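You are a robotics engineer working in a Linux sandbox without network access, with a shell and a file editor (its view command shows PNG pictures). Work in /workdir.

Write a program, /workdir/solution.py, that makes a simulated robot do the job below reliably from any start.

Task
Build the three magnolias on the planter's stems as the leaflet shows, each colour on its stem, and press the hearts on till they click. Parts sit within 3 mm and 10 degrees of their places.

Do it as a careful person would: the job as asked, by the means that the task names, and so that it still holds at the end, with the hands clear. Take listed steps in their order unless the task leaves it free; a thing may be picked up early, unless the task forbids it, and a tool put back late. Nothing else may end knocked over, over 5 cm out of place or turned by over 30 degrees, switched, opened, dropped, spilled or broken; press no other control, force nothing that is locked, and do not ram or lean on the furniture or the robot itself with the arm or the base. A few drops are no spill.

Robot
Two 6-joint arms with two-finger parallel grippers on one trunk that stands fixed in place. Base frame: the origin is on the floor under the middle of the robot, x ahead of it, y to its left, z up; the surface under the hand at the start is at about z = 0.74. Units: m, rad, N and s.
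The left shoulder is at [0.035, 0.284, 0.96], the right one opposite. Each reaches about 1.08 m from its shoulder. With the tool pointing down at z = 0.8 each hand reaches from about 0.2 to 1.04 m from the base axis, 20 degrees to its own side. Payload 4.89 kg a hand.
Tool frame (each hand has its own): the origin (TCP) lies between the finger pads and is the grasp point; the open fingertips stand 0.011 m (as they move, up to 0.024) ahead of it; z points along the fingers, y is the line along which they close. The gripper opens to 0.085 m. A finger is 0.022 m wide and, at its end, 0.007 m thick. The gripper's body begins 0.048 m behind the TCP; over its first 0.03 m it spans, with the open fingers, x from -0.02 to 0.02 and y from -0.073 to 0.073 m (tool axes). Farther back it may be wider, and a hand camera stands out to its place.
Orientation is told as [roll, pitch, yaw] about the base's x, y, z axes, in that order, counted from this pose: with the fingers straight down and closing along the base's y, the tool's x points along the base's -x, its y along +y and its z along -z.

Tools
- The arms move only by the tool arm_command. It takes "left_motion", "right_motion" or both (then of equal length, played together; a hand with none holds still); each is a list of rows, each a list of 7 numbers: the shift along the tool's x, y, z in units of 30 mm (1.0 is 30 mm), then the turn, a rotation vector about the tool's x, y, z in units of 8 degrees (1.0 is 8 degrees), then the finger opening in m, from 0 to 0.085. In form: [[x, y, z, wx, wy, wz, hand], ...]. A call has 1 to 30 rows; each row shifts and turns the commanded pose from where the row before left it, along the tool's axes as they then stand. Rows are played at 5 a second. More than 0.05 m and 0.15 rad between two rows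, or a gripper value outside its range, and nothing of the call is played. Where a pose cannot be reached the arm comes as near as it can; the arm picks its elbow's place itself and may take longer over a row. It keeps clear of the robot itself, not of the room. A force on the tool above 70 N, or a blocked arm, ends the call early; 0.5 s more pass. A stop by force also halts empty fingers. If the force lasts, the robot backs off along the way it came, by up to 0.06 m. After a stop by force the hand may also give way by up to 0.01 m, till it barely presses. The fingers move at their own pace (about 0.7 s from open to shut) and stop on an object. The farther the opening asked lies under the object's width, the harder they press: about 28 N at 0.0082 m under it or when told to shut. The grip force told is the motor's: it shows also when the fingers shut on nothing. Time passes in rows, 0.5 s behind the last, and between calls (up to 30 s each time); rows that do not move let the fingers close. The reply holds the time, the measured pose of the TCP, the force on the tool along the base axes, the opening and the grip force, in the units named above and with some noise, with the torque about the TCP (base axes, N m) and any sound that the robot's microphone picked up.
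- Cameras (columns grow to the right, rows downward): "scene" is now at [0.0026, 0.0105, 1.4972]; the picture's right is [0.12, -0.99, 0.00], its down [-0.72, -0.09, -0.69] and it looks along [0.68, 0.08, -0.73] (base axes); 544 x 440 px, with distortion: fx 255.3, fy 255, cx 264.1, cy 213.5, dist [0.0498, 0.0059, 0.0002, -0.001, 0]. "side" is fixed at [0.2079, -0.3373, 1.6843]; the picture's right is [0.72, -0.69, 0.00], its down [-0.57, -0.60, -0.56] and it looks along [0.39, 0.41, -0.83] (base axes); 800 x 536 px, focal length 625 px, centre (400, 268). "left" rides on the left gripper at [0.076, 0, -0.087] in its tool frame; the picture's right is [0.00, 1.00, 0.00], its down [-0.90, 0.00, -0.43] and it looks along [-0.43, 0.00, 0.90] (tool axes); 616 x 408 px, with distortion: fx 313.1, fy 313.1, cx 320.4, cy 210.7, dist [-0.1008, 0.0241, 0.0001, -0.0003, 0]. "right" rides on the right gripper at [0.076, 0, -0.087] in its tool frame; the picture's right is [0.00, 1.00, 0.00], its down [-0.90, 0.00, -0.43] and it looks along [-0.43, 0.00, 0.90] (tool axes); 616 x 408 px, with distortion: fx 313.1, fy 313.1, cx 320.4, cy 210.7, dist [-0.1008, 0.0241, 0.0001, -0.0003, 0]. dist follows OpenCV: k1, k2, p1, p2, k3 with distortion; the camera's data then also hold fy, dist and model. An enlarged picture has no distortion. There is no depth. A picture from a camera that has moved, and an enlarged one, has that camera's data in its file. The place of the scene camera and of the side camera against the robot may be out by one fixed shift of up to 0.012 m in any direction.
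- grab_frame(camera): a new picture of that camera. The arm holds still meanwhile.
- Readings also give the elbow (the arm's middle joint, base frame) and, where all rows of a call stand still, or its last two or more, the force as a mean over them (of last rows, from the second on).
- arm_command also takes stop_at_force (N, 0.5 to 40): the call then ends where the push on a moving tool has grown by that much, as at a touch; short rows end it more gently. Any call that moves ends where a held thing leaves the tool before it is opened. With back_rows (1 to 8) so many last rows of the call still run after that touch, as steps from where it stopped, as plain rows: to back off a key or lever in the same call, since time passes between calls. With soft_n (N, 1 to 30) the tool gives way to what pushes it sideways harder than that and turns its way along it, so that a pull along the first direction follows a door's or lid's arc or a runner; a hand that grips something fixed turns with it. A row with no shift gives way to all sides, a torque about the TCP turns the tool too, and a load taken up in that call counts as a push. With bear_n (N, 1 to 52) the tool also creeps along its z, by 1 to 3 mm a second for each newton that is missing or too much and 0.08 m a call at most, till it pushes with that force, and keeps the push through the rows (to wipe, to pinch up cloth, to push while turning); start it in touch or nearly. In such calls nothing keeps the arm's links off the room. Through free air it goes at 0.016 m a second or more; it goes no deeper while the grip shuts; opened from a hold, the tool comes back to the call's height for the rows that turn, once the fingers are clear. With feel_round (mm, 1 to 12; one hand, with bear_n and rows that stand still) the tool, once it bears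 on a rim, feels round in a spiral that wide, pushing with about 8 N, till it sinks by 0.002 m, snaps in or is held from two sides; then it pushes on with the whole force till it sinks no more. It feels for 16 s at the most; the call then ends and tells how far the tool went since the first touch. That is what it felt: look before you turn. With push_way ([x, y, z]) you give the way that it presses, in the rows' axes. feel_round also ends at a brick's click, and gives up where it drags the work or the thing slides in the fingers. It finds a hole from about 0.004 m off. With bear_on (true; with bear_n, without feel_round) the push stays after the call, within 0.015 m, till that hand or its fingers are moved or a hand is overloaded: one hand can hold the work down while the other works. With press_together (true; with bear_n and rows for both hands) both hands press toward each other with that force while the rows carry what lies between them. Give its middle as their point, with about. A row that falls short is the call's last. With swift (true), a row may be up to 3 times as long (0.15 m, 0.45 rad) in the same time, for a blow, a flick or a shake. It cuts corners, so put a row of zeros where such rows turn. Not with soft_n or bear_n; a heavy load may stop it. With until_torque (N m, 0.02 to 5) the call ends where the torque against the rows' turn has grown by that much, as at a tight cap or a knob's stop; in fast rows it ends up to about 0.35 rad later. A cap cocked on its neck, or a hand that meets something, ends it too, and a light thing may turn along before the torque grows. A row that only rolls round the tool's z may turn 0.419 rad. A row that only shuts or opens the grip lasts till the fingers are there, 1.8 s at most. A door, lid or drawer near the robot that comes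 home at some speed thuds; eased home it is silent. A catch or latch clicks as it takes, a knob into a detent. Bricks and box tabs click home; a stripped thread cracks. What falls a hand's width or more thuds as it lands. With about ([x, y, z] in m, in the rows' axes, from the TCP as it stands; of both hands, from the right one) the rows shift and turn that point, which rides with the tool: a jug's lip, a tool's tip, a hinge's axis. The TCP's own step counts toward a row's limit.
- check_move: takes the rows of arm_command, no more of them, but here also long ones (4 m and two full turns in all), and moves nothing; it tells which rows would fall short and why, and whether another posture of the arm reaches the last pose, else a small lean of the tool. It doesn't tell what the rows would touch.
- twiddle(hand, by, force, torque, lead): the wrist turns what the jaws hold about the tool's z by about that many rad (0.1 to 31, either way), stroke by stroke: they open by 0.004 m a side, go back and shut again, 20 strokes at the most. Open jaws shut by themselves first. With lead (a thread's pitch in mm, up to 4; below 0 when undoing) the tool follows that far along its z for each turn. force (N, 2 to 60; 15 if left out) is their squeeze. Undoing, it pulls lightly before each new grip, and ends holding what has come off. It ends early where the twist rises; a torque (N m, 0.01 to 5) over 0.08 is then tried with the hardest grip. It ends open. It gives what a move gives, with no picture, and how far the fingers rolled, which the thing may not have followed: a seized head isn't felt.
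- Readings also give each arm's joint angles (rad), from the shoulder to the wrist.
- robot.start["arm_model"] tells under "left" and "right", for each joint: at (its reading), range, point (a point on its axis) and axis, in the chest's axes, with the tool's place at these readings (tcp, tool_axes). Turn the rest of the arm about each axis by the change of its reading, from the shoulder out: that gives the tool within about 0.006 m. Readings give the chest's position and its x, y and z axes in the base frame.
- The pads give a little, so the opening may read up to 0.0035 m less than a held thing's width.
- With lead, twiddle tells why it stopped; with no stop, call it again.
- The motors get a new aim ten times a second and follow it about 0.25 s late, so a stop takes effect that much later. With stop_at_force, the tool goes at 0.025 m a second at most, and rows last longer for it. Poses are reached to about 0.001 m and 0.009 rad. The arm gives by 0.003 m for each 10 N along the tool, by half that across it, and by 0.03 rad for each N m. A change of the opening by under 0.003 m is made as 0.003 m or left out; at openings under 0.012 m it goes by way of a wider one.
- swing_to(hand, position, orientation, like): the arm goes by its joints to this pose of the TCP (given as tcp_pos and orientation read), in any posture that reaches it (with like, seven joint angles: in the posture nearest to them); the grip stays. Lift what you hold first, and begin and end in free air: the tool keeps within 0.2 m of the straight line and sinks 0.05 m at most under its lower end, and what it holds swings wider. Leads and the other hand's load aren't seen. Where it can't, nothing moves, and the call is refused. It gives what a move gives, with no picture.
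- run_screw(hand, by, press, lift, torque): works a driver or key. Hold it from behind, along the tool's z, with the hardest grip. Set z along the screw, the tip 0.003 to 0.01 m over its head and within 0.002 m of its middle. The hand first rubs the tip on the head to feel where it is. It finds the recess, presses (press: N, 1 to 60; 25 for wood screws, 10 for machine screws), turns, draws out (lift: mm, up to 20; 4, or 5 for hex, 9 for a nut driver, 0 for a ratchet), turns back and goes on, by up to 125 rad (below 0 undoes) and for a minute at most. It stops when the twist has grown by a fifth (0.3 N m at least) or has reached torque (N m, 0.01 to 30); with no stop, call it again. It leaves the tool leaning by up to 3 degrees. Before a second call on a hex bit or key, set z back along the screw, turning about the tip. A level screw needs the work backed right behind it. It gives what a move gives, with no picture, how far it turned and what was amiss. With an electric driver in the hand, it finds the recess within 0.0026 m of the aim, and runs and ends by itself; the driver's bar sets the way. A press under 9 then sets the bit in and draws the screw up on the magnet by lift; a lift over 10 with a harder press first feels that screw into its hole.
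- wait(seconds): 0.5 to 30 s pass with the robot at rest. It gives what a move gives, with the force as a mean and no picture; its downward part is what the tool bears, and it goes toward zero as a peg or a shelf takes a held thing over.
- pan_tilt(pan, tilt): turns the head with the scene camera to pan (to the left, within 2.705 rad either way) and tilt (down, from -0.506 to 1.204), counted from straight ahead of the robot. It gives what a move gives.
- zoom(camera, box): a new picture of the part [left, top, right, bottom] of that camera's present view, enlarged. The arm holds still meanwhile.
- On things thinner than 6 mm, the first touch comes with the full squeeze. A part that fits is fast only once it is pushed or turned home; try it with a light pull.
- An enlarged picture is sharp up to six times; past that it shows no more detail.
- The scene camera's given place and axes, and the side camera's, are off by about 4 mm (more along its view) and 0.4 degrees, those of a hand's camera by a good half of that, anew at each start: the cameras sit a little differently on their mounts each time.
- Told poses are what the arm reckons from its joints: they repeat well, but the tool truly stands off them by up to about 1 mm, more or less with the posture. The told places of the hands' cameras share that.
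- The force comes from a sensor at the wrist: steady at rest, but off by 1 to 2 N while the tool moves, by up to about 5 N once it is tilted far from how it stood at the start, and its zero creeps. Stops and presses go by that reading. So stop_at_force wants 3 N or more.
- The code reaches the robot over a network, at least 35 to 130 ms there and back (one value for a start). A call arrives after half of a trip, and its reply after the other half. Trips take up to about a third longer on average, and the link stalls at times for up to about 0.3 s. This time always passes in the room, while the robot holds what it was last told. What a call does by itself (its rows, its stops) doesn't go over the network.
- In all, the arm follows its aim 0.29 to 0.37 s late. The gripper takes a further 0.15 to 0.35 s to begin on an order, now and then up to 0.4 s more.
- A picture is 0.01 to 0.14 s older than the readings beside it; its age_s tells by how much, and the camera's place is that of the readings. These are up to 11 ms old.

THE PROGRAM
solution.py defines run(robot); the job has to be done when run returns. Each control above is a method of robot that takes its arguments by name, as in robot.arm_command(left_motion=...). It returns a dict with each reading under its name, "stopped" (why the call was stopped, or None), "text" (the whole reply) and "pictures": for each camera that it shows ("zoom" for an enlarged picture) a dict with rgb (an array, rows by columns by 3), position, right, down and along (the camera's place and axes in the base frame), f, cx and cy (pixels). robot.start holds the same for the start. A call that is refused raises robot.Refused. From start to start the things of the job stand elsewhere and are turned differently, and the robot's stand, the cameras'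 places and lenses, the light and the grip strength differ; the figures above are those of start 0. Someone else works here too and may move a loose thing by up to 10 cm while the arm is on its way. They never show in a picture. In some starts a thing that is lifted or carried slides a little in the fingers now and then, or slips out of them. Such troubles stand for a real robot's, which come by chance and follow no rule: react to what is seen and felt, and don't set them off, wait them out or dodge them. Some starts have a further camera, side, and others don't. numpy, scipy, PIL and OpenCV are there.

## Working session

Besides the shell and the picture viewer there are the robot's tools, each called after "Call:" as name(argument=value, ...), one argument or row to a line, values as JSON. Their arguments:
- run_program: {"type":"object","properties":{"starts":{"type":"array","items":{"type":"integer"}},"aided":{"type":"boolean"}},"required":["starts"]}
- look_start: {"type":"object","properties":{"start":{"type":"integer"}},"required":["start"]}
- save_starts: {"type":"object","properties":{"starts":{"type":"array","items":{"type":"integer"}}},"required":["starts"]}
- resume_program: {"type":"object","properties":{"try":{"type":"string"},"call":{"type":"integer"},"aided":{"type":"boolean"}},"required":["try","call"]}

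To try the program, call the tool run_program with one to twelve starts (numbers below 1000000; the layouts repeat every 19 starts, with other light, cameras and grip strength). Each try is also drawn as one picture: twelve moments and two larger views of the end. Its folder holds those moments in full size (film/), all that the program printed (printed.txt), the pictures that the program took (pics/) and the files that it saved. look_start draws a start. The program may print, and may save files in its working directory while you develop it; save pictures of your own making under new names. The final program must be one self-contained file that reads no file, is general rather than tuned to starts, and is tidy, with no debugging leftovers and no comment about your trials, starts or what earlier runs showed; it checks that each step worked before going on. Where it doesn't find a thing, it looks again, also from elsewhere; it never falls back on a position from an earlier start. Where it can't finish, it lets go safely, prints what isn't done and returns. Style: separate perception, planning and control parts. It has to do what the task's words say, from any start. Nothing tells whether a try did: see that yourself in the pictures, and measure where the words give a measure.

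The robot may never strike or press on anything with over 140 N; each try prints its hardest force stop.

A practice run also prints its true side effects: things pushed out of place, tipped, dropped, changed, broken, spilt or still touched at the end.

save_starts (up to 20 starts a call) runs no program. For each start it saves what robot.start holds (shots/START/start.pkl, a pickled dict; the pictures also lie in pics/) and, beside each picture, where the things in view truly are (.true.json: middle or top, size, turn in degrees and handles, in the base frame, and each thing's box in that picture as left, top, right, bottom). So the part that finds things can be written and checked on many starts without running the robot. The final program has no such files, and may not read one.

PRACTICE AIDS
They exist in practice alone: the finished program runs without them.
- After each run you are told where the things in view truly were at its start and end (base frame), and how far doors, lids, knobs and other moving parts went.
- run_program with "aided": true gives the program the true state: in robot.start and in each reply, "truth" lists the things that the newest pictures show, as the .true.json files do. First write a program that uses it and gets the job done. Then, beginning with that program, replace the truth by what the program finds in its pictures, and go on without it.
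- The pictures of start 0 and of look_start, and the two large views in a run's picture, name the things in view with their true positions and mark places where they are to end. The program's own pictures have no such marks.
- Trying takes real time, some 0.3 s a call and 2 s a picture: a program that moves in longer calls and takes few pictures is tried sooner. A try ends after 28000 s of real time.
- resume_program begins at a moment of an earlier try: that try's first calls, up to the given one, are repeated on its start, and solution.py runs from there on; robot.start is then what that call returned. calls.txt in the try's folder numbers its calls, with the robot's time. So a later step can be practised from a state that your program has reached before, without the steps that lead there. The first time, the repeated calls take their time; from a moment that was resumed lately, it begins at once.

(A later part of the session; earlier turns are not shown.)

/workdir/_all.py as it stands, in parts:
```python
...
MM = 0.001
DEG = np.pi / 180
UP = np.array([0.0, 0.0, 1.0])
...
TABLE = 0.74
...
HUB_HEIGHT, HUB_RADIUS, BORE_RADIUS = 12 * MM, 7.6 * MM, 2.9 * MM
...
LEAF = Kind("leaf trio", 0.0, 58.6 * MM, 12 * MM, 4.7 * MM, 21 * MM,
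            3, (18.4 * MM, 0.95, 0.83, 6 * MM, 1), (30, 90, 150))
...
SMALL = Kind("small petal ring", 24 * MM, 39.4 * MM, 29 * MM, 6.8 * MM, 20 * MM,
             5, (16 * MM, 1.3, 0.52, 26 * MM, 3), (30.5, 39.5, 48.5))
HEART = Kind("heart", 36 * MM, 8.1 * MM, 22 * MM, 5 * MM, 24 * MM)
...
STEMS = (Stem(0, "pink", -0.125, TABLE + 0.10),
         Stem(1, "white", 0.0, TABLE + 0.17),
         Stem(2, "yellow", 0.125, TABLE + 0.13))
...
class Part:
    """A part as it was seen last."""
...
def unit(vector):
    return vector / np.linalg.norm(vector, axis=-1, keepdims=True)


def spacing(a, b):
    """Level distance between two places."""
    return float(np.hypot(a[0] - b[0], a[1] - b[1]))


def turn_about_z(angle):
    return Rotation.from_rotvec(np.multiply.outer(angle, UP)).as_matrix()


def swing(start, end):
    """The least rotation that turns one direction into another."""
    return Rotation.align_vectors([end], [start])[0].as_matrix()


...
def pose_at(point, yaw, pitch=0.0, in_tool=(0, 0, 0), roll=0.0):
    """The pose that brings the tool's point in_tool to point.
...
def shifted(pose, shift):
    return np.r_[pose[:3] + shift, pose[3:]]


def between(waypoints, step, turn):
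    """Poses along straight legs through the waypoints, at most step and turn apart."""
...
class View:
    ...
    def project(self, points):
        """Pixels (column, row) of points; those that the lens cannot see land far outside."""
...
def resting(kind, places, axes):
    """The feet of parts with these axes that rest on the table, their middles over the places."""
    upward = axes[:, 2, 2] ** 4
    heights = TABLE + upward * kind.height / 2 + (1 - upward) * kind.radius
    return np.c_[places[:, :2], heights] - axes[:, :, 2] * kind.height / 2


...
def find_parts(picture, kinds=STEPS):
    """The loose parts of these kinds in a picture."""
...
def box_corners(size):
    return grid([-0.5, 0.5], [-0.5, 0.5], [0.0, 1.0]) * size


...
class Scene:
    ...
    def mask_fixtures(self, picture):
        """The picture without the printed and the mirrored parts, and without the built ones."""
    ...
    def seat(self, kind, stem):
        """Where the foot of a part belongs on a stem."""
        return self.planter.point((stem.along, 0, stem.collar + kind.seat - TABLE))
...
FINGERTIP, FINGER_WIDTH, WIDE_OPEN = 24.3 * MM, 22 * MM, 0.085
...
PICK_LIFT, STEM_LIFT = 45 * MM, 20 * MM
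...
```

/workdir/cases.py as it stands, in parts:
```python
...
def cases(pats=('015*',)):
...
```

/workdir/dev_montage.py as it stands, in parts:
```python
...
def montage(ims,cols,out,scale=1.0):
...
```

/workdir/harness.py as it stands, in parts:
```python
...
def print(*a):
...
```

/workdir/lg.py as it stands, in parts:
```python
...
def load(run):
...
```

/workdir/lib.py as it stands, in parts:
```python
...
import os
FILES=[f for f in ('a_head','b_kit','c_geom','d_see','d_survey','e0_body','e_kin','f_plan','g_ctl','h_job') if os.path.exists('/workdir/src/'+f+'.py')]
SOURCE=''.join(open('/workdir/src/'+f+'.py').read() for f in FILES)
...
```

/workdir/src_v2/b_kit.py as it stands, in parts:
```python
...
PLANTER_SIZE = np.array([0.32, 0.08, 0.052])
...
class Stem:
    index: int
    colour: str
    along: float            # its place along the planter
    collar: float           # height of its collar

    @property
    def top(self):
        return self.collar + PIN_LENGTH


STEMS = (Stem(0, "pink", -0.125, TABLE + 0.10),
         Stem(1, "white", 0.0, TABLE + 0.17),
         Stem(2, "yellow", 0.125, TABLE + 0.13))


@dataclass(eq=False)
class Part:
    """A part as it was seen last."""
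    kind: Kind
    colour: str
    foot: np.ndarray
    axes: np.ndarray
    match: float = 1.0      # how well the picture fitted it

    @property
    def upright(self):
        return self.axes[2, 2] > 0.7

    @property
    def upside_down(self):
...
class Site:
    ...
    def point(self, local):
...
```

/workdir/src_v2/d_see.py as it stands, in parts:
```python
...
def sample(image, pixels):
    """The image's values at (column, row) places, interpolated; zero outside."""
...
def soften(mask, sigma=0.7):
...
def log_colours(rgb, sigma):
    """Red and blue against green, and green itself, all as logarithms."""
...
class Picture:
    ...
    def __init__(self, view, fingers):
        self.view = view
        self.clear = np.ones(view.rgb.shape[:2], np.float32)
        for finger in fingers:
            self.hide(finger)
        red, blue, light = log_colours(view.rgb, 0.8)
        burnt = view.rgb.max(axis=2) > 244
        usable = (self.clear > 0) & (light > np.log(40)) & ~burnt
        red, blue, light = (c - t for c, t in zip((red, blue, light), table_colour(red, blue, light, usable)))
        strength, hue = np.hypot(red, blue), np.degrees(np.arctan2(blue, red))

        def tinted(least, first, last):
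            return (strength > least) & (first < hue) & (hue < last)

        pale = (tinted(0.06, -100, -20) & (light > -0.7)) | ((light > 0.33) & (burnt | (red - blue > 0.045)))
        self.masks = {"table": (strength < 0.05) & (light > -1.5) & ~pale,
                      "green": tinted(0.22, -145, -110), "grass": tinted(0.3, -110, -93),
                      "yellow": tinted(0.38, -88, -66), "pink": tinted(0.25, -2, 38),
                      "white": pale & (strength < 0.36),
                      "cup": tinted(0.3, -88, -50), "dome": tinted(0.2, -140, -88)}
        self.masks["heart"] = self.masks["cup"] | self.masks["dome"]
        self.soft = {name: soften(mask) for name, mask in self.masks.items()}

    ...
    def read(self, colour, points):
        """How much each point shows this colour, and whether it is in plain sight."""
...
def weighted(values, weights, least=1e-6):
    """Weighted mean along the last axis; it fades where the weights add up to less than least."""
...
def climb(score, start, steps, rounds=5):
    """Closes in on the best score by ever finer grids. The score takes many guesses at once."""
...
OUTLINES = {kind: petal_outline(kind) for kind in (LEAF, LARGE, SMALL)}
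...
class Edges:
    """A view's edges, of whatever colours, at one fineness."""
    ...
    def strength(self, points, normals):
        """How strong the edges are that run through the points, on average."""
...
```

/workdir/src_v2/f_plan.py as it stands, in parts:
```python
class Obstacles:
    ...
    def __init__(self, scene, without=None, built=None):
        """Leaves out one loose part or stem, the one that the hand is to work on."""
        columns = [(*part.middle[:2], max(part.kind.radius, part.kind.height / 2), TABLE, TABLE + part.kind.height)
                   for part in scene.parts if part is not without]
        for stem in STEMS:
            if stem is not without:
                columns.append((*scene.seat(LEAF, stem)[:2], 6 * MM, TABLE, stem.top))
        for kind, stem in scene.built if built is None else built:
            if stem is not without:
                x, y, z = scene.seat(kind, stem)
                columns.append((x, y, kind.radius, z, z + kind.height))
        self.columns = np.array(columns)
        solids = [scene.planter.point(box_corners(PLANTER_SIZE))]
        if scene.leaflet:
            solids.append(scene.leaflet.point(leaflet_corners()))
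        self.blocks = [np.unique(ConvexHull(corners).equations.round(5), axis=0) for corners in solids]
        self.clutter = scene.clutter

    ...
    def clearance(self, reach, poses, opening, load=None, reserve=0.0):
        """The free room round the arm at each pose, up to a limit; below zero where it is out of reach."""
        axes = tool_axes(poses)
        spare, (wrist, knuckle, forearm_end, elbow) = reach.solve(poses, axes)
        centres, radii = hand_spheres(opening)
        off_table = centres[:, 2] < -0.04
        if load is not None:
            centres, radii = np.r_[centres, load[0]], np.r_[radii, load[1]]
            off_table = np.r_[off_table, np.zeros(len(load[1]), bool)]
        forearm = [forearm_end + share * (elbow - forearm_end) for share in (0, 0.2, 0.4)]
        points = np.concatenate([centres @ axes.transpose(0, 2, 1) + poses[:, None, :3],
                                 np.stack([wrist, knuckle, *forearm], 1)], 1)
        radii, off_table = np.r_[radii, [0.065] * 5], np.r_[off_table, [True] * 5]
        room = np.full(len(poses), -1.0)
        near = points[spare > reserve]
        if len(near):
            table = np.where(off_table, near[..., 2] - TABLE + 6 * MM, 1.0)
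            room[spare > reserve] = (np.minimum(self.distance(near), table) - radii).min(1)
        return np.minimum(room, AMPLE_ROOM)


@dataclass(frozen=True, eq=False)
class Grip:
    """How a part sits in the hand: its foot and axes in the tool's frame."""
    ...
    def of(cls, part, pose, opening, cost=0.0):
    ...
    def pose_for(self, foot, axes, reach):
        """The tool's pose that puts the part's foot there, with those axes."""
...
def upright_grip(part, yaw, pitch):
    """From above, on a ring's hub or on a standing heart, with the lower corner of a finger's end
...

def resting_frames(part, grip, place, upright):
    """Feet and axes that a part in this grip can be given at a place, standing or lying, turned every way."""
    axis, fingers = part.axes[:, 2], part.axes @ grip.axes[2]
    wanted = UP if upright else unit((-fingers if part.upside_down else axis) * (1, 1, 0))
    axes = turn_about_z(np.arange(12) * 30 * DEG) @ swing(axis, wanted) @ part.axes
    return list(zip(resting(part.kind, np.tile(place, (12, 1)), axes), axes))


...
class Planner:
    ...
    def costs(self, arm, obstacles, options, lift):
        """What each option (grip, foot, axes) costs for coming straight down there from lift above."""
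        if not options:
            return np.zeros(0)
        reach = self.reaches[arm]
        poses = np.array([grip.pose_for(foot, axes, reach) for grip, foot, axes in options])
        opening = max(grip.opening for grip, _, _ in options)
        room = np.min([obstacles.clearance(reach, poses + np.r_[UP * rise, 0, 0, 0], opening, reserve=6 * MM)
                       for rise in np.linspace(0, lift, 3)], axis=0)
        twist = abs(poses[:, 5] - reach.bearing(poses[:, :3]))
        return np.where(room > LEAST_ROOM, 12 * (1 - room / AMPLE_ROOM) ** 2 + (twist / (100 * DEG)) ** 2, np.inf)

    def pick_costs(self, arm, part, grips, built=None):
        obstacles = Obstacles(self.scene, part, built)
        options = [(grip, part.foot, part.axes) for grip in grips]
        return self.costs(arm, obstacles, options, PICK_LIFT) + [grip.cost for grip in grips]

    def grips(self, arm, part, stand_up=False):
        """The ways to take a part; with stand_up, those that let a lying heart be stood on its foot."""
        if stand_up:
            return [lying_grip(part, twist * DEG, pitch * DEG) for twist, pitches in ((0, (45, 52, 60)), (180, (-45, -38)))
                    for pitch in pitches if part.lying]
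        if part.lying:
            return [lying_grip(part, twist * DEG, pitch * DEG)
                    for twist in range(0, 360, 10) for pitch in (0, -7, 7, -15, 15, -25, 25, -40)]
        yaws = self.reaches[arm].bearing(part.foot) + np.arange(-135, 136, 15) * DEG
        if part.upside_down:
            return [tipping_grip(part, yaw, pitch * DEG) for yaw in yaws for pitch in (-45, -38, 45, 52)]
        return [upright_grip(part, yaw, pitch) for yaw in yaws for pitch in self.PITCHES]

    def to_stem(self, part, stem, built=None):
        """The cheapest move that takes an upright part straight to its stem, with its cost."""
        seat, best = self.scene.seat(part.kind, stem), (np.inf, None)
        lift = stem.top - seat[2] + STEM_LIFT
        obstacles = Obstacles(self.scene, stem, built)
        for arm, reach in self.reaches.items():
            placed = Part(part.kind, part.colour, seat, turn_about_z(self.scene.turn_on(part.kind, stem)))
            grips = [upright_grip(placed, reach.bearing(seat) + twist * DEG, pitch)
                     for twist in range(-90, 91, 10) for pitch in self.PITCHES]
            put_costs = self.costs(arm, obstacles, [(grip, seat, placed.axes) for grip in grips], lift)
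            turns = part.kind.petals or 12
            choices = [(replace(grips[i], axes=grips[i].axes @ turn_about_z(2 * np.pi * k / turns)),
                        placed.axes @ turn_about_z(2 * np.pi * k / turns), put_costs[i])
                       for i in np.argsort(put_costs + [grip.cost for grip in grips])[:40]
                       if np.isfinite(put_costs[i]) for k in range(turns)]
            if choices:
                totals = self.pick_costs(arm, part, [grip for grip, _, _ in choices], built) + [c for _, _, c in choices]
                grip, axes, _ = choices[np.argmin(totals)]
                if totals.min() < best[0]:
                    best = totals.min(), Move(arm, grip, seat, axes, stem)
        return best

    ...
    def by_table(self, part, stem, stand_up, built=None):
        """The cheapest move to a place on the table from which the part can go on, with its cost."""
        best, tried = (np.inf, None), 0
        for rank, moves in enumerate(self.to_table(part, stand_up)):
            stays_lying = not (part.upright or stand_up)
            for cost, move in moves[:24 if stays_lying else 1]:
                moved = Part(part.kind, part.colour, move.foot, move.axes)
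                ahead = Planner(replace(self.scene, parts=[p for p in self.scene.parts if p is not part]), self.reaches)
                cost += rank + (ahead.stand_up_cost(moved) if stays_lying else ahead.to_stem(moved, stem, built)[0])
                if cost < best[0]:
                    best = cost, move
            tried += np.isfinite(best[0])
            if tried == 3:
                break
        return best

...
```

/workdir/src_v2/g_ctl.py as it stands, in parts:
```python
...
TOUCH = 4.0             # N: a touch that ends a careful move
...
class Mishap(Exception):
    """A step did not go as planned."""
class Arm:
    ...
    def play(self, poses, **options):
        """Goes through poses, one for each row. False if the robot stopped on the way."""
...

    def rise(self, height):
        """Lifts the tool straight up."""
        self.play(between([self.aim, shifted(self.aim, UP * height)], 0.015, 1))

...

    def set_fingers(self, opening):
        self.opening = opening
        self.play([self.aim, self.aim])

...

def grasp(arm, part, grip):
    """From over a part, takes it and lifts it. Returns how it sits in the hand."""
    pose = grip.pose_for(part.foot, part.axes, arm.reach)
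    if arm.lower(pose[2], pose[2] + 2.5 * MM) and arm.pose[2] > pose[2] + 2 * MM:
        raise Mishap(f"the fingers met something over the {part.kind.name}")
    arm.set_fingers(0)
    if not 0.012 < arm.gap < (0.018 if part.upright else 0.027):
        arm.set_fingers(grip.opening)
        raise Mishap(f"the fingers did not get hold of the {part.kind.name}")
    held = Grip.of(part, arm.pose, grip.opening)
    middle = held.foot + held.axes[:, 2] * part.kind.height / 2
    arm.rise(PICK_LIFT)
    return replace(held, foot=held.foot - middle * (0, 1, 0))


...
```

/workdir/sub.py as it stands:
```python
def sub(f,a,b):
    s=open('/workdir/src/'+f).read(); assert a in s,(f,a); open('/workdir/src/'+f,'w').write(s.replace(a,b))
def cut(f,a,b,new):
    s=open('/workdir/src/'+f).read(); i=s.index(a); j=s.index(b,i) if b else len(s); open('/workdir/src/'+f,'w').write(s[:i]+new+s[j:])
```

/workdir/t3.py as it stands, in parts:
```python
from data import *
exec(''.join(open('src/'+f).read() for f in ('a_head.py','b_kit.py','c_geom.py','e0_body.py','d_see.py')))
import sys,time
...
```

View /workdir/v/a.png

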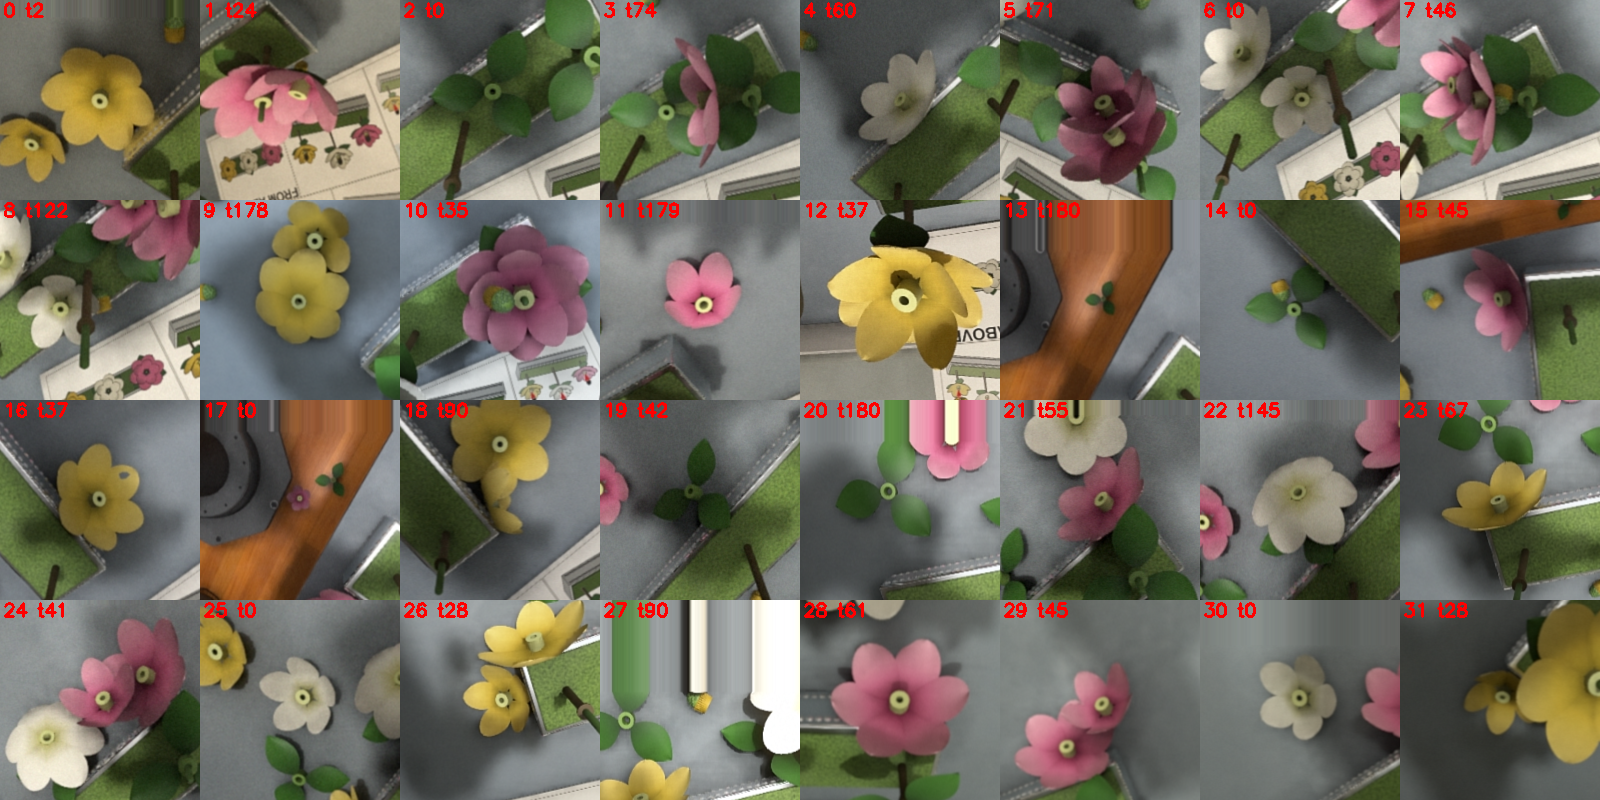

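```bash
cd /workdir && cat > src/d_stray.py <<'E'


# ======================================================================================
# Perception: parts that have fallen and may lie anyhow
# ======================================================================================

def bore_map(picture):
    """How much each pixel looks like the dark bore in a hub's greenish face."""
    light, best = log_colours(picture.view.rgb, 0.7)[2], 0
    for radius in (3, 4, 6, 9):
        ring = cv2.circle(np.zeros((2 * radius + 1,) * 2, np.uint8), (radius, radius), radius, 1)
        greenish = cv2.filter2D(picture.soft["hub"], -1, ring / ring.sum())
        best = np.maximum(best, np.clip(cv2.erode(light, ring) - light, 0, 0.8) * greenish ** 2)
    return soften(best * picture.clear, 1.0)


def marked_places(pictures, maps, known, count):
    """The places over the table where peaks of the pictures' maps agree best, but for the known ones."""
    places = []
    for picture, marks in zip(pictures, maps):
        peaks = np.argwhere((marks == ndimage.maximum_filter(marks, 11)) & (marks > 0.04))
        for row, column in sorted(peaks, key=lambda peak: -marks[tuple(peak)])[:15]:
            ray = picture.view.ray((column, row))
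            points = picture.view.position + np.arange(0.08, 0.65, MM)[:, None] * ray
            votes = sum(np.sqrt(sample(other, p.view.project(points)[None])[0]) for p, other in zip(pictures, maps))
            votes *= (points[:, 2] > TABLE) & (points[:, 2] < STEMS[1].top + 0.04)
            places.append((votes.max(), points[np.argmax(votes)]))
    kept = []
    for _, place in sorted(places, key=lambda place: -place[0]):
        if all(np.linalg.norm(place - other) > 9 * MM for other in (*known, *kept)):
            kept.append(place)
    return kept[:count]


def all_turns(petals, step):
    """Rotation vectors that tilt a part every way, and turn it to every place of its petals."""
    count = int(4 * np.pi / step ** 2)
    index = np.arange(count)
    tilts, ways = np.arccos(1 - 2 * (index + 0.5) / count), index * 2.39996
    return np.concatenate([Rotation.from_euler("ZYZ", np.c_[ways, tilts, turn - ways]).as_matrix()
                           for turn in np.arange(0, 2 * np.pi / petals if petals else step, step)])


def fit_anyhow(score, place, starts, tries=8):
    """From the most promising axes, closes in on the place and the axes with the best score."""
    def nudged(changes, axes):
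        return place + changes[:, :3], Rotation.from_rotvec(changes[:, 3:]).as_matrix() @ axes

    scores = np.concatenate([score(place[None], starts[i:i + 1000], 2.5) for i in range(0, len(starts), 1000)])
    fits = []
    for _ in range(tries):
        axes = starts[np.argmax(scores)]
        scores[starts[:, :, 2] @ axes[:, 2] > np.cos(20 * DEG)] = -np.inf
        turn, value = climb(lambda turns: score(*nudged(np.pad(turns, ((0, 0), (3, 0))), axes), 1.2), np.zeros(3), [4 * DEG] * 3, 3)
        fits.append((value, Rotation.from_rotvec(turn).as_matrix() @ axes))
    axes = max(fits, key=lambda fit: fit[0])[1]
    change, value = climb(lambda changes: score(*nudged(changes, axes), 1.0), np.zeros(6), [0.8 * MM] * 3 + [2 * DEG] * 3, 4)
    places, axes = nudged(change[None], axes)
    return places[0], axes[0], value


def fit_stray_ring(pictures, kind, colour, bore):
    """The ring that best fits the pictures with the upper face of its hub at a place."""
    edge, normal = OUTLINES[kind][:, 1::2]
    outward = turn_about_z(np.arange(16) * 22.5 * DEG)[:, :, 0]
    edges = {blur: [Edges(p.view, bore, blur * 0.8 * MM) for p in pictures] for blur in (1.0, 1.2, 2.5)}

    def score(faces, axes, blur):
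        turned = axes.transpose(0, 2, 1)
        top_up = axes[:, 2, 2] > 0
        feet = (faces - axes[:, :, 2] * HUB_HEIGHT * top_up[:, None])[:, None]
        points, normals, radial = edge @ turned + feet, normal @ turned, outward @ turned
        total = 0.0
        for picture, view in zip(pictures, edges[blur]):
            (inside, seen), (outside, _) = (picture.read(colour, points + side * blur * 1.5 * MM * normals) for side in (-1, 1))
            total += weighted(2 * inside - outside, seen, 0.5 * len(edge)) + view.strength(points, normals)
            total += 0.5 * view.strength(faces[:, None] + HUB_RADIUS * radial, radial)
        return total / len(pictures)

    face, axes, match = fit_anyhow(score, bore, all_turns(kind.petals, 10 * DEG))
    return Part(kind, colour, face - axes[:, 2] * HUB_HEIGHT * (axes[2, 2] > 0), axes, match)
E
python - <<'E'
from sub import *
sub('d_see.py','''"dome": tinted(0.2, -140, -88)}''','''"dome": tinted(0.2, -140, -88), "hub": tinted(0.2, -130, -80)}''')
s=open('lib.py').read().replace("'d_survey',","'d_survey','d_stray',");open('lib.py','w').write(s)
E
cat > t18.py <<'E'
"""dev: bore marks on the stray cases"""
from cases import *
def known(c):
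    sc=c['scene'];return [p.foot+p.axes[:,2]*0.012*(p.axes[2,2]>0) for p in sc.parts if p.kind.petals]+[sc.seat(k,s)+UP*0.012 for k,s in sc.built]+[np.array(t['centre']) for t in c['T'][1:10] if t is not c['truth'] and t['tilt']>3]
if __name__=='__main__':
  ims=[]
  for k,c in enumerate(cases()):
    if c['kind'] is HEART or c['truth']['centre'][2]<0.7: continue
    P=[picture(p) for p in c['pics']];M=[bore_map(p) for p in P]
    pl=marked_places(P,M,known(c),6);t=np.array(c['truth']['centre'])
    print(k,c['truth']['tilt'],[(int(np.linalg.norm(q-t)*1e3),[round(float(sample(m,p.view.project(q)[None,None])[0,0]),2) for p,m in zip(P,M)]) for q in pl[:3]],[int(np.linalg.norm(q-t)*1e3) for q in pl[3:]])
E
time python t18.py
```

```text
0 2 [(1, [0.31, 0.59, 0.76, 0.35]), (169, [0.4, 0.0, 0.0, 0.2]), (202, [0.0, 0.53, 0.05, 0.0])] [101, 163, 152]
1 24 [(3, [0.0, 0.02, 0.71, 0.72]), (172, [0.05, 0.03, 0.06, 0.12]), (206, [0.06, 0.04, 0.08, 0.06])] [183, 75, 175]
2 0 [(11, [0.69, 0.7, 0.69, 0.67]), (20, [0.69, 0.01, 0.03, 0.23]), (84, [0.2, 0.36, 0.02, 0.0])] [27, 131, 44]
3 74 [(61, [0.47, 0.68, 0.59, 0.58]), (215, [0.0, 0.0, 0.56, 0.36]), (163, [0.08, 0.09, 0.08, 0.06])] [104, 164, 81]
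4 60 [(120, [0.44, 0.69, 0.54, 0.47]), (89, [0.11, 0.17, 0.12, 0.21]), (2, [0.0, 0.1, 0.43, 0.18])] [121, 110, 214]
5 71 [(133, [0.41, 0.38, 0.39, 0.0]), (3, [0.23, 0.23, 0.21, 0.11]), (189, [0.01, 0.33, 0.32, 0.0])] [169, 177, 80]
6 0 [(5, [0.01, 0.58, 0.66, 0.7]), (69, [0.0, 0.59, 0.0, 0.2]), (57, [0.0, 0.0, 0.1, 0.71])] [42, 122, 49]
9 178 [(5, [0.43, 0.47, 0.62, 0.6]), (202, [0.0, 0.11, 0.15, 0.12]), (249, [0.06, 0.07, 0.04, 0.07])] [306, 183, 277]
11 179 [(12, [0.53, 0.26, 0.24, 0.24]), (109, [0.13, 0.04, 0.0, 0.12]), (264, [0.13, 0.0, 0.26, 0.0])] [341, 331, 282]
12 37 [(4, [0.77, 0.78, 0.79, 0.79]), (171, [0.22, 0.16, 0.2, 0.3]), (120, [0.16, 0.13, 0.15, 0.22])] [124, 215, 295]
14 0 [(13, [0.4, 0.48, 0.42, 0.44]), (117, [0.09, 0.1, 0.1, 0.2]), (115, [0.09, 0.11, 0.11, 0.17])] [263, 167, 295]
15 45 [(343, [0.31, 0.38, 0.26, 0.09]), (206, [0.15, 0.17, 0.21, 0.34]), (200, [0.2, 0.13, 0.19, 0.3])] [185, 70, 197]
16 37 [(1, [0.53, 0.52, 0.33, 0.26]), (177, [0.35, 0.36, 0.62, 0.0]), (128, [0.21, 0.1, 0.04, 0.15])] [83, 171, 178]
18 90 [(57, [0.67, 0.62, 0.47, 0.43]), (176, [0.37, 0.37, 0.58, 0.55]), (148, [0.2, 0.09, 0.48, 0.08])] [62, 304, 136]
19 42 [(14, [0.2, 0.29, 0.45, 0.31]), (69, [0.07, 0.01, 0.11, 0.25]), (40, [0.07, 0.08, 0.02, 0.17])] [146, 54, 41]
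20 180 [(13, [0.53, 0.35, 0.35, 0.65]), (136, [0.36, 0.47, 0.33, 0.12]), (128, [0.05, 0.18, 0.25, 0.11])] [123, 158, 175]
21 55 [(136, [0.04, 0.19, 0.39, 0.22]), (155, [0.55, 0.07, 0.02, 0.04]), (294, [0.35, 0.33, 0.0, 0.0])] [176, 1, 130]
22 145 [(11, [0.35, 0.44, 0.43, 0.27]), (65, [0.21, 0.2, 0.3, 0.21]), (94, [0.08, 0.14, 0.19, 0.22])] [163, 144, 272]
23 67 [(76, [0.47, 0.27, 0.53, 0.66]), (55, [0.08, 0.15, 0.17, 0.18]), (146, [0.01, 0.12, 0.14, 0.17])] [1, 171, 68]
24 41 [(64, [0.39, 0.44, 0.35, 0.16]), (4, [0.08, 0.18, 0.13, 0.05]), (116, [0.03, 0.04, 0.11, 0.2])] [96, 96, 125]
25 0 [(115, [0.24, 0.42, 0.5, 0.28]), (4, [0.35, 0.58, 0.0, 0.68]), (89, [0.27, 0.19, 0.44, 0.0])] [180, 331, 104]
26 28 [(132, [0.64, 0.61, 0.71, 0.65]), (2, [0.2, 0.24, 0.47, 0.53]), (73, [0.2, 0.09, 0.1, 0.1])] [128, 195, 280]
28 61 [(0, [0.01, 0.61, 0.31, 0.04]), (62, [0.0, 0.13, 0.08, 0.74]), (232, [0.09, 0.07, 0.08, 0.1])] [206, 252, 226]
29 45 [(125, [0.1, 0.0, 0.1, 0.35]), (137, [0.06, 0.07, 0.15, 0.02]), (5, [0.02, 0.11, 0.11, 0.05])] [184, 275, 272]
30 0 [(2, [0.35, 0.62, 0.67, 0.62]), (178, [0.01, 0.32, 0.43, 0.44]), (175, [0.0, 0.47, 0.4, 0.4])] [193, 308, 294]
31 28 [(4, [0.23, 0.17, 0.28, 0.32]), (92, [0.52, 0.0, 0.0, 0.44]), (338, [0.0, 0.0, 0.58, 0.0])] [175, 226, 93]
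real	0m9.374s
user	0m8.567s
sys	0m0.190s
```

```bash
cd /workdir && cat > t19.py <<'E'
"""dev: stray ring fit"""
from t18 import *
from multiprocessing import Pool
def centre(p): return p.foot+p.axes@np.array([{LEAF:0.012,SMALL:0.0035}.get(p.kind,0),0,p.kind.height/2])
def one(a):
    k,c=a
    P=[picture(p) for p in c['pics']];M=[bore_map(p) for p in P];t0=time.process_time()
    t=np.array(c['truth']['centre'])
    fits=[fit_stray_ring(P,c['kind'],c['colour'],q) for q in marked_places(P,M,known(c),6) if spacing(q,c['near'])<0.25]
    fits.sort(key=lambda f:-f.match);f=fits[0]
    txt='%d true %d | '%(k,c['truth']['tilt'])+' | '.join('m%.2f d%.0f t%.0f'%(f.match,np.linalg.norm(f.middle-t)*1e3,np.degrees(np.arccos(f.axes[2,2]))) for f in fits[:3])+' %.0fs'%(time.process_time()-t0)
    p=P[1];im=np.ascontiguousarray(p.view.rgb[...,::-1])
    for q in p.view.project(OUTLINES[f.kind][0]@f.axes.T+f.foot): cv2.circle(im,tuple(q.round().astype(int).tolist()),1,(255,0,0),-1)
    im=cv2.getRectSubPix(im,(200,200),tuple(map(float,np.clip(p.view.project(t),0,600))))
    return txt,cv2.putText(im,'%d t%d'%(k,c['truth']['tilt']),(3,16),0,0.6,(0,0,255),2)
if __name__=='__main__':
  cv2.setNumThreads(1)
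  C=[(k,c) for k,c in enumerate(cases()) if c['kind'] is not HEART and c['truth']['centre'][2]>0.7 and (len(sys.argv)<2 or str(k) in sys.argv)]
  R=Pool(2).map(one,C,1)
  for r in R: print(r[0])
  montage([r[1] for r in R],7,'v/a.png',1.0)
E
time OMP_NUM_THREADS=1 python t19.py
```

```text
0 true 2 | m4.34 d2 t1 | m1.40 d103 t57 | m1.34 d154 t158 7s
1 true 24 | m3.74 d3 t23 | m2.08 d71 t22 | m1.43 d186 t122 6s
2 true 0 | m4.03 d11 t1 | m2.73 d22 t13 | m2.35 d21 t25 5s
3 true 74 | m1.76 d61 t25 | m1.48 d85 t130 | m1.31 d111 t134 6s
4 true 60 | m2.79 d3 t57 | m2.05 d222 t122 | m1.54 d119 t25 7s
5 true 71 | m3.98 d3 t69 | m1.26 d180 t96 | m1.23 d173 t74 6s
6 true 0 | m3.71 d2 t2 | m2.03 d40 t28 | m1.84 d114 t123 6s
9 true 178 | m4.61 d4 t177 | m1.31 d248 t88 | m1.24 d176 t160 5s
11 true 179 | m4.46 d4 t179 | m1.85 d113 t34 | m1.24 d267 t20 4s
12 true 37 | m4.99 d3 t37 | m1.62 d130 t135 | m1.54 d126 t23 5s
14 true 0 | m4.07 d13 t3 | m1.26 d264 t111 | m1.24 d295 t78 5s
15 true 45 | m1.54 d195 t144 | m1.53 d200 t145 | m1.44 d188 t105 5s
16 true 37 | m4.48 d4 t35 | m1.37 d80 t157 | m1.24 d188 t91 7s
18 true 90 | m2.77 d56 t14 | m1.55 d177 t175 | m1.41 d136 t84 5s
19 true 42 | m4.29 d15 t44 | m2.21 d144 t34 | m1.84 d39 t81 5s
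20 true 180 | m4.38 d13 t179 | m4.25 d136 t44 | m2.51 d132 t139 5s
21 true 55 | m3.36 d3 t57 | m1.46 d176 t52 | m1.38 d133 t121 6s
22 true 145 | m3.17 d2 t146 | m2.15 d278 t142 | m1.41 d90 t142 7s
23 true 67 | m3.27 d4 t68 | m1.70 d76 t24 | m1.47 d54 t152 7s
24 true 41 | m3.52 d6 t40 | m1.56 d111 t160 | m1.40 d93 t163 6s
25 true 0 | m2.84 d3 t4 | m2.09 d331 t150 | m1.98 d114 t167 6s
26 true 28 | m4.48 d2 t28 | m1.42 d75 t23 | m1.29 d122 t127 6s
28 true 61 | m3.98 d2 t62 | m1.49 d58 t92 | m1.17 d193 t146 7s
29 true 45 | m3.33 d4 t45 | m1.29 d127 t123 | m1.25 d170 t165 6s
30 true 0 | m3.25 d3 t3 | m1.50 d169 t134 | m1.33 d177 t49 4s
31 true 28 | m4.05 d3 t27 | m1.97 d83 t150 | m1.94 d213 t151 5s
real	1m23.189s
user	2m26.893s
sys	0m11.879s
```

View /workdir/v/a.png

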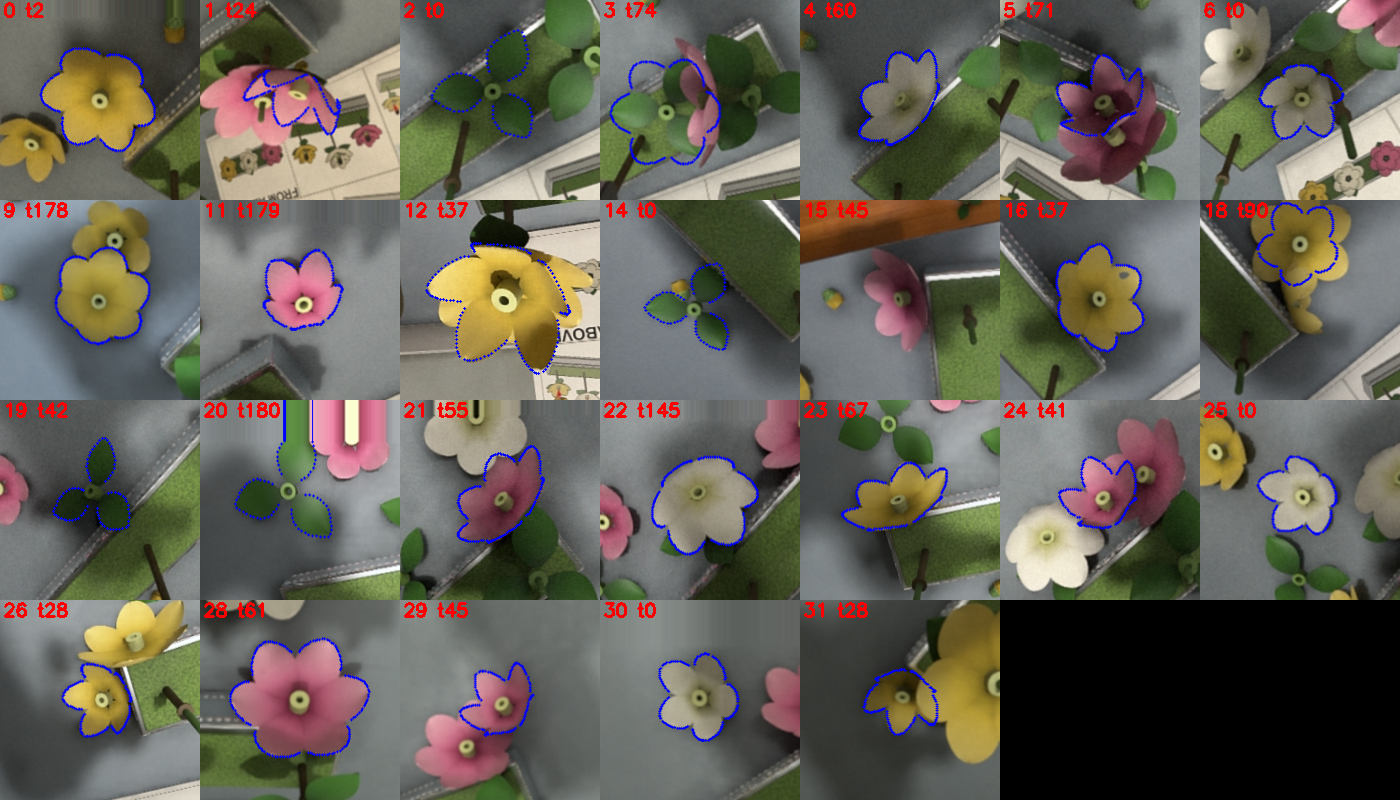

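```bash
cd /workdir && python - <<'E'
from sub import *
# ---- kit
cut('b_kit.py','''    @property
    def upright(self):''','''    @property
    def middle(self):''','''    @property
    def upright(self):
        """Whether it stands on its foot on the bare table."""
        return self.axes[2, 2] > np.cos(4 * DEG) and self.foot[2] < TABLE + 2.5 * MM

    @property
    def upside_down(self):
        return self.axes[2, 2] < (-0.7 if self.kind is HEART else -0.1)

    @property
    def lying(self):
        return self.kind is HEART and not (self.upright or self.upside_down)

    @property
    def stray(self):
        """Whether it is a ring that leans, lies on something or has turned over."""
        return self.kind is not HEART and not self.upright

    @property
    def way_out(self):
        """The direction from which fingers come at it."""
        return self.axes[:, 2] * (-1 if self.upside_down else 1) if self.stray else UP

''')
# ---- strays
cut('d_stray.py','def bore_map(picture):','def marked_places','''def bore_map(picture, colour):
    """How much each pixel looks like the dark bore in a hub's greenish face, amid petals of a colour."""
    light, best = log_colours(picture.view.rgb, 0.7)[2], 0
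    for radius in (3, 4, 6, 9):
        ring = cv2.circle(np.zeros((2 * radius + 1,) * 2, np.uint8), (radius, radius), radius, 1)
        greenish = cv2.filter2D(picture.soft["hub"], -1, ring / ring.sum())
        best = np.maximum(best, np.clip(cv2.erode(light, ring) - light, 0, 0.8) * greenish ** 2)
    return soften(best * picture.clear, 1.0) * np.minimum(soften(picture.masks[colour], 18) / 0.25, 1)


''')
cut('d_stray.py','def marked_places','def all_turns','''def marked_places(pictures, maps, near):
    """The places round one where peaks of the pictures' maps agree, the best first."""
    places = []
    for picture, marks in zip(pictures, maps):
        peaks = np.argwhere((marks == ndimage.maximum_filter(marks, 11)) & (marks > 0.02))
        for row, column in sorted(peaks, key=lambda peak: -marks[tuple(peak)])[:15]:
            points = picture.view.position + np.arange(0.08, 0.65, MM)[:, None] * picture.view.ray((column, row))
            votes = sum(np.sqrt(sample(other, p.view.project(points)[None])[0]) for p, other in zip(pictures, maps))
            votes *= (points[:, 2] > TABLE) & (points[:, 2] < STEMS[1].top + 0.04)
            places.append((votes.max(), points[np.argmax(votes)]))
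    return [place for votes, place in sorted(places, key=lambda place: -place[0])
            if votes > 0 and spacing(place, near) < 0.25]


''')
cut('d_stray.py','def all_turns',None,'''def all_turns(petals, step):
    """Axes of a ring that is tilted every way, and turned to every place of its petals."""
    index = np.arange(int(4 * np.pi / step ** 2))
    tilts, ways = np.arccos(1 - 2 * (index + 0.5) / len(index)), index * np.pi * (3 - np.sqrt(5))
    return np.concatenate([Rotation.from_euler("ZYZ", np.c_[ways, tilts, turn - ways]).as_matrix()
                           for turn in np.arange(0, 2 * np.pi / petals, step)])


def fit_stray_ring(pictures, kind, colour, face):
    """The ring, tilted any way, that best fits the pictures with the visible face of its hub at a place."""
    edge, normal = OUTLINES[kind][:, 1::2]
    outward = turn_about_z(np.arange(16) * 22.5 * DEG)[:, :, 0]
    toward_cameras = np.mean([picture.view.position for picture in pictures], 0) - face
    edges = {blur: [Edges(picture.view, face, 0.8 * blur) for picture in pictures] for blur in (MM, 2.5 * MM)}

    def feet(faces, axes):
        return faces - axes[:, :, 2] * HUB_HEIGHT * (axes[:, :, 2] @ toward_cameras > 0)[:, None]

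    def score(faces, axes, blur):
        points, normals, radial = (vectors @ axes.transpose(0, 2, 1) for vectors in (edge, normal, outward))
        points, total = points + feet(faces, axes)[:, None], 0.0
        for picture, view in zip(pictures, edges[blur]):
            (inside, seen), (outside, _) = (picture.read(colour, points + side * blur * normals) for side in (-1.5, 1.5))
            total += weighted(2 * inside - outside, seen, len(edge) / 2) + view.strength(points, normals)
            total += view.strength(faces[:, None] + HUB_RADIUS * radial, radial) / 2
        return total / len(pictures)

    def refined(axes, shift, turn):
        def nudged(changes):
            return face + changes[:, 3:].reshape(len(changes), -1) @ np.eye(3)[:len(shift)], \\
                Rotation.from_rotvec(changes[:, :3]).as_matrix() @ axes

        change, match = climb(lambda changes: score(*nudged(changes), MM), np.zeros(3 + len(shift)), [turn] * 3 + shift, 4)
        faces, turned = nudged(change[None])
        return Part(kind, colour, feet(faces, turned)[0], turned[0], match)

    starts, fits = all_turns(kind.petals, 10 * DEG), []
    scores = np.concatenate([score(face[None], some, 2.5 * MM) for some in np.array_split(starts, 8)])
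    for _ in range(8):
        axes = starts[np.argmax(scores)]
        scores[starts[:, :, 2] @ axes[:, 2] > np.cos(20 * DEG)] = -np.inf
        fits.append(refined(axes, [], 4 * DEG))
    return refined(max(fits, key=lambda fit: fit.match).axes, [0.8 * MM] * 3, 2 * DEG)


def find_again(pictures, part, scene):
    """Where a part is now, from pictures of its last place taken from several sides. None if they do not show it."""
    if part.kind is HEART:
        hearts = [heart for picture in pictures for heart in find_parts(scene.mask_fixtures(picture), (HEART,))
                  if all(spacing(heart.middle, other.middle) > 0.015 for other in scene.parts)]
        return max(hearts, key=lambda heart: heart.match, default=None)
    hubs = [other.foot + other.axes[:, 2] * HUB_HEIGHT * (not other.upside_down) for other in scene.parts]
    hubs += [scene.seat(kind, stem) + UP * HUB_HEIGHT for kind, stem in scene.built]
    fits = []
    for place in marked_places(pictures, [bore_map(picture, part.colour) for picture in pictures], part.foot):
        if len(fits) < 6 and all(np.linalg.norm(place - hub) > 9 * MM for hub in hubs):
            fits.append(fit_stray_ring(pictures, part.kind, part.colour, place))
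            hubs.append(place)
    ring = max((fit for fit in fits if fit.match > 2.5), key=lambda fit: fit.match, default=None)
    if ring and ring.upright:
        ring.foot, ring.axes = np.r_[ring.foot[:2], TABLE], turn_about_z(ring.turn)
    return ring
''')
sub('d_stray.py','''            return face + changes[:, 3:].reshape(len(changes), -1) @ np.eye(3)[:len(shift)], \\
                Rotation.from_rotvec(changes[:, :3]).as_matrix() @ axes
''','''            return face + changes[:, 3:] @ np.eye(len(shift), 3), Rotation.from_rotvec(changes[:, :3]).as_matrix() @ axes
''')
# ---- planning
sub('f_plan.py','''        columns = [(*part.middle[:2], max(part.kind.radius, part.kind.height / 2), TABLE, TABLE + part.kind.height)
                   for part in scene.parts if part is not without]
''','''        columns = [(*part.middle[:2], max(part.kind.radius, part.kind.height / 2), TABLE,
                    part.middle[2] + part.kind.radius if part.stray else TABLE + part.kind.height)
                   for part in scene.parts if part is not without]
''')
sub('f_plan.py','''        solids = [scene.planter.point(box_corners(PLANTER_SIZE))]
''','''        stray = isinstance(without, Part) and without.stray
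        for column in self.columns if stray else ():
            radius, low, high = column[2:]
            if 0.02 < radius and spacing(column, without.foot) < radius + 0.02 and low < without.foot[2] + 5 * MM:
                column[4] = min(high, without.foot[2] - 5 * MM)
        solids = [scene.planter.point(box_corners(PLANTER_SIZE - stray * 3 * MM * UP))]
''')
sub('f_plan.py','''        """Leaves out one loose part or stem, the one that the hand is to work on."""''','''        """Leaves out the loose part or stem that the hand is to work on, and cuts down what a stray lies on."""''')
sub('f_plan.py','np.zeros(len(load[1]), bool)]','np.ones(len(load[1]), bool)]')
cut('f_plan.py','def resting_frames','@dataclass(frozen=True, eq=False)\nclass Move','''def petal_grip(part, petal, pitch):
    """Aslant across one petal of a ring that has turned over, so that it can be tipped back."""
    edge = OUTLINES[part.kind][0]
    radius, half_width, rise = max(edge[:len(edge) // part.kind.petals], key=lambda point: point[1])
    turn = turn_about_z(2 * np.pi * petal / part.kind.petals)
    over_table = (part.foot + part.axes @ turn @ (radius, 0, rise))[2] - TABLE
    bite = min((over_table - 1.1 * MM) / (np.sin(abs(pitch)) + np.cos(pitch)), 5 * MM)
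    level = Part(part.kind, part.colour, np.zeros(3), np.diag([1, -1, -1]) @ turn.T)
    in_tool = (-np.sign(pitch) * (FINGER_WIDTH / 2 - bite), 0, FINGERTIP - bite)
    pose = pose_at((radius, 0, -rise), np.pi * (pitch < 0), pitch, in_tool)
    return Grip.of(level, pose, 2 * half_width + 9 * MM, 0.0 if bite > 2 * MM else np.inf)


def resting_frames(part, grip, place, upright):
    """Feet and axes that a part in this grip can be given at a place, turned every way.

    A heart stands or lies there. A ring stands, or is set on its edge so that it falls on its foot.
    """
    turns = turn_about_z(np.arange(12) * 30 * DEG)
    if part.stray and part.upside_down:
        hinge = unit(np.cross(-grip.foot @ grip.axes, UP))
        tipped = [Rotation.from_rotvec(hinge * tilt * DEG).as_matrix() for tilt in (55, 65, 75)]
        return [(place - UP * (OUTLINES[part.kind][0] @ axes[2]).min(), turn @ axes) for axes in tipped for turn in turns]
    axis, fingers = part.axes[:, 2], part.axes @ grip.axes[2]
    wanted = UP if upright or part.stray else unit((-fingers if part.upside_down else axis) * (1, 1, 0))
    axes = turns @ swing(axis, wanted) @ part.axes
    return list(zip(resting(part.kind, np.tile(place, (12, 1)), axes), axes))


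''')
sub('f_plan.py','''for coming straight down there from lift above."""''','''for coming straight there from a lift away."""''')
sub('f_plan.py','''poses + np.r_[UP * rise, 0, 0, 0], opening, reserve=6 * MM)
                       for rise in np.linspace(0, lift, 3)], axis=0)''','''poses + np.r_[share * lift, 0, 0, 0], opening, reserve=6 * MM)
                       for share in (0, 0.5, 1)], axis=0)''')
sub('f_plan.py','options, PICK_LIFT) + [grip.cost','options, part.way_out * PICK_LIFT) + [grip.cost')
sub('f_plan.py','options, PICK_LIFT)','options, UP * PICK_LIFT)')
sub('f_plan.py','lift = stem.top - seat[2] + STEM_LIFT','lift = UP * (stem.top - seat[2] + STEM_LIFT)')
sub('f_plan.py','''        if stand_up:
            return [lying_grip''','''        if part.stray and part.upside_down:
            return [petal_grip(part, petal, pitch * DEG)
                    for petal in range(part.kind.petals) for pitch in (-45, -38, 45, 52, 60)]
        if part.stray:
            level = replace(part, axes=swing(part.axes[:, 2], UP) @ part.axes)
            return [upright_grip(level, yaw * DEG, pitch * DEG)
                    for yaw in range(0, 360, 15) for pitch in (0, -10, 10, -18, 18, -26, 26)]
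        if stand_up:
            return [lying_grip''')
sub('f_plan.py','''            stays_lying = not (part.upright or stand_up)
            for cost, move in moves[:24 if stays_lying else 1]:
                moved = Part(part.kind, part.colour, move.foot, move.axes)
''','''            stays_lying = not (part.upright or part.stray or stand_up)
            for cost, move in moves[:24 if stays_lying else 1]:
                moved = Part(part.kind, part.colour, move.foot, move.axes)
                if moved.stray:
                    moved.foot, moved.axes = np.r_[move.foot[:2], TABLE], np.eye(3)
''')
# ---- control
cut('g_ctl.py','    def rise(self, height):','    def set_fingers','''    def rise(self, length, way=UP):
        """Draws the tool straight back."""
        self.play(between([self.aim, shifted(self.aim, way * length)], 0.015, 1))

    def advance(self, length, slow, way=-UP, force=TOUCH):
        """Moves the tool straight on, slowly over the last stretch. True if it touched something."""
        corner, end = (shifted(self.aim, way * step) for step in (max(length - slow, 0), length))
        return not self.play([*between([self.aim, corner], 5 * MM, 1), *between([corner, end], 1.2 * MM, 1)],
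                             stop_at_force=force)

    def lower(self, height, slow_from, force=TOUCH):
        """Lowers the TCP to a height, slowly from another on. True if it touched something."""
        return self.advance(self.aim[2] - height, slow_from - height, -UP, force)

''')
cut('g_ctl.py','def grasp(','    held = Grip.of','''def grasp(arm, part, grip):
    """From over a part, takes it and lifts it. Returns how it sits in the hand."""
    tcp, way_out = grip.pose_for(part.foot, part.axes, arm.reach)[:3], part.way_out
    if arm.advance((arm.aim[:3] - tcp) @ way_out, 2.5 * MM, -way_out) and (arm.pose[:3] - tcp) @ way_out > 2 * MM:
        raise Mishap(f"the fingers met something over the {part.kind.name}")
    arm.set_fingers(0)
    if not 0.012 < arm.gap < grip.opening - 3 * MM:
        arm.set_fingers(grip.opening)
        raise Mishap(f"the fingers did not get hold of the {part.kind.name}")
''')
sub('g_ctl.py','''    arm.rise(PICK_LIFT)
    return replace''','''    arm.rise(PICK_LIFT, way_out)
    return replace''')
E
grep -n "0.012 < arm.gap" src/g_ctl.py
```

```text
145:    if not 0.012 < arm.gap < grip.opening - 3 * MM:
```

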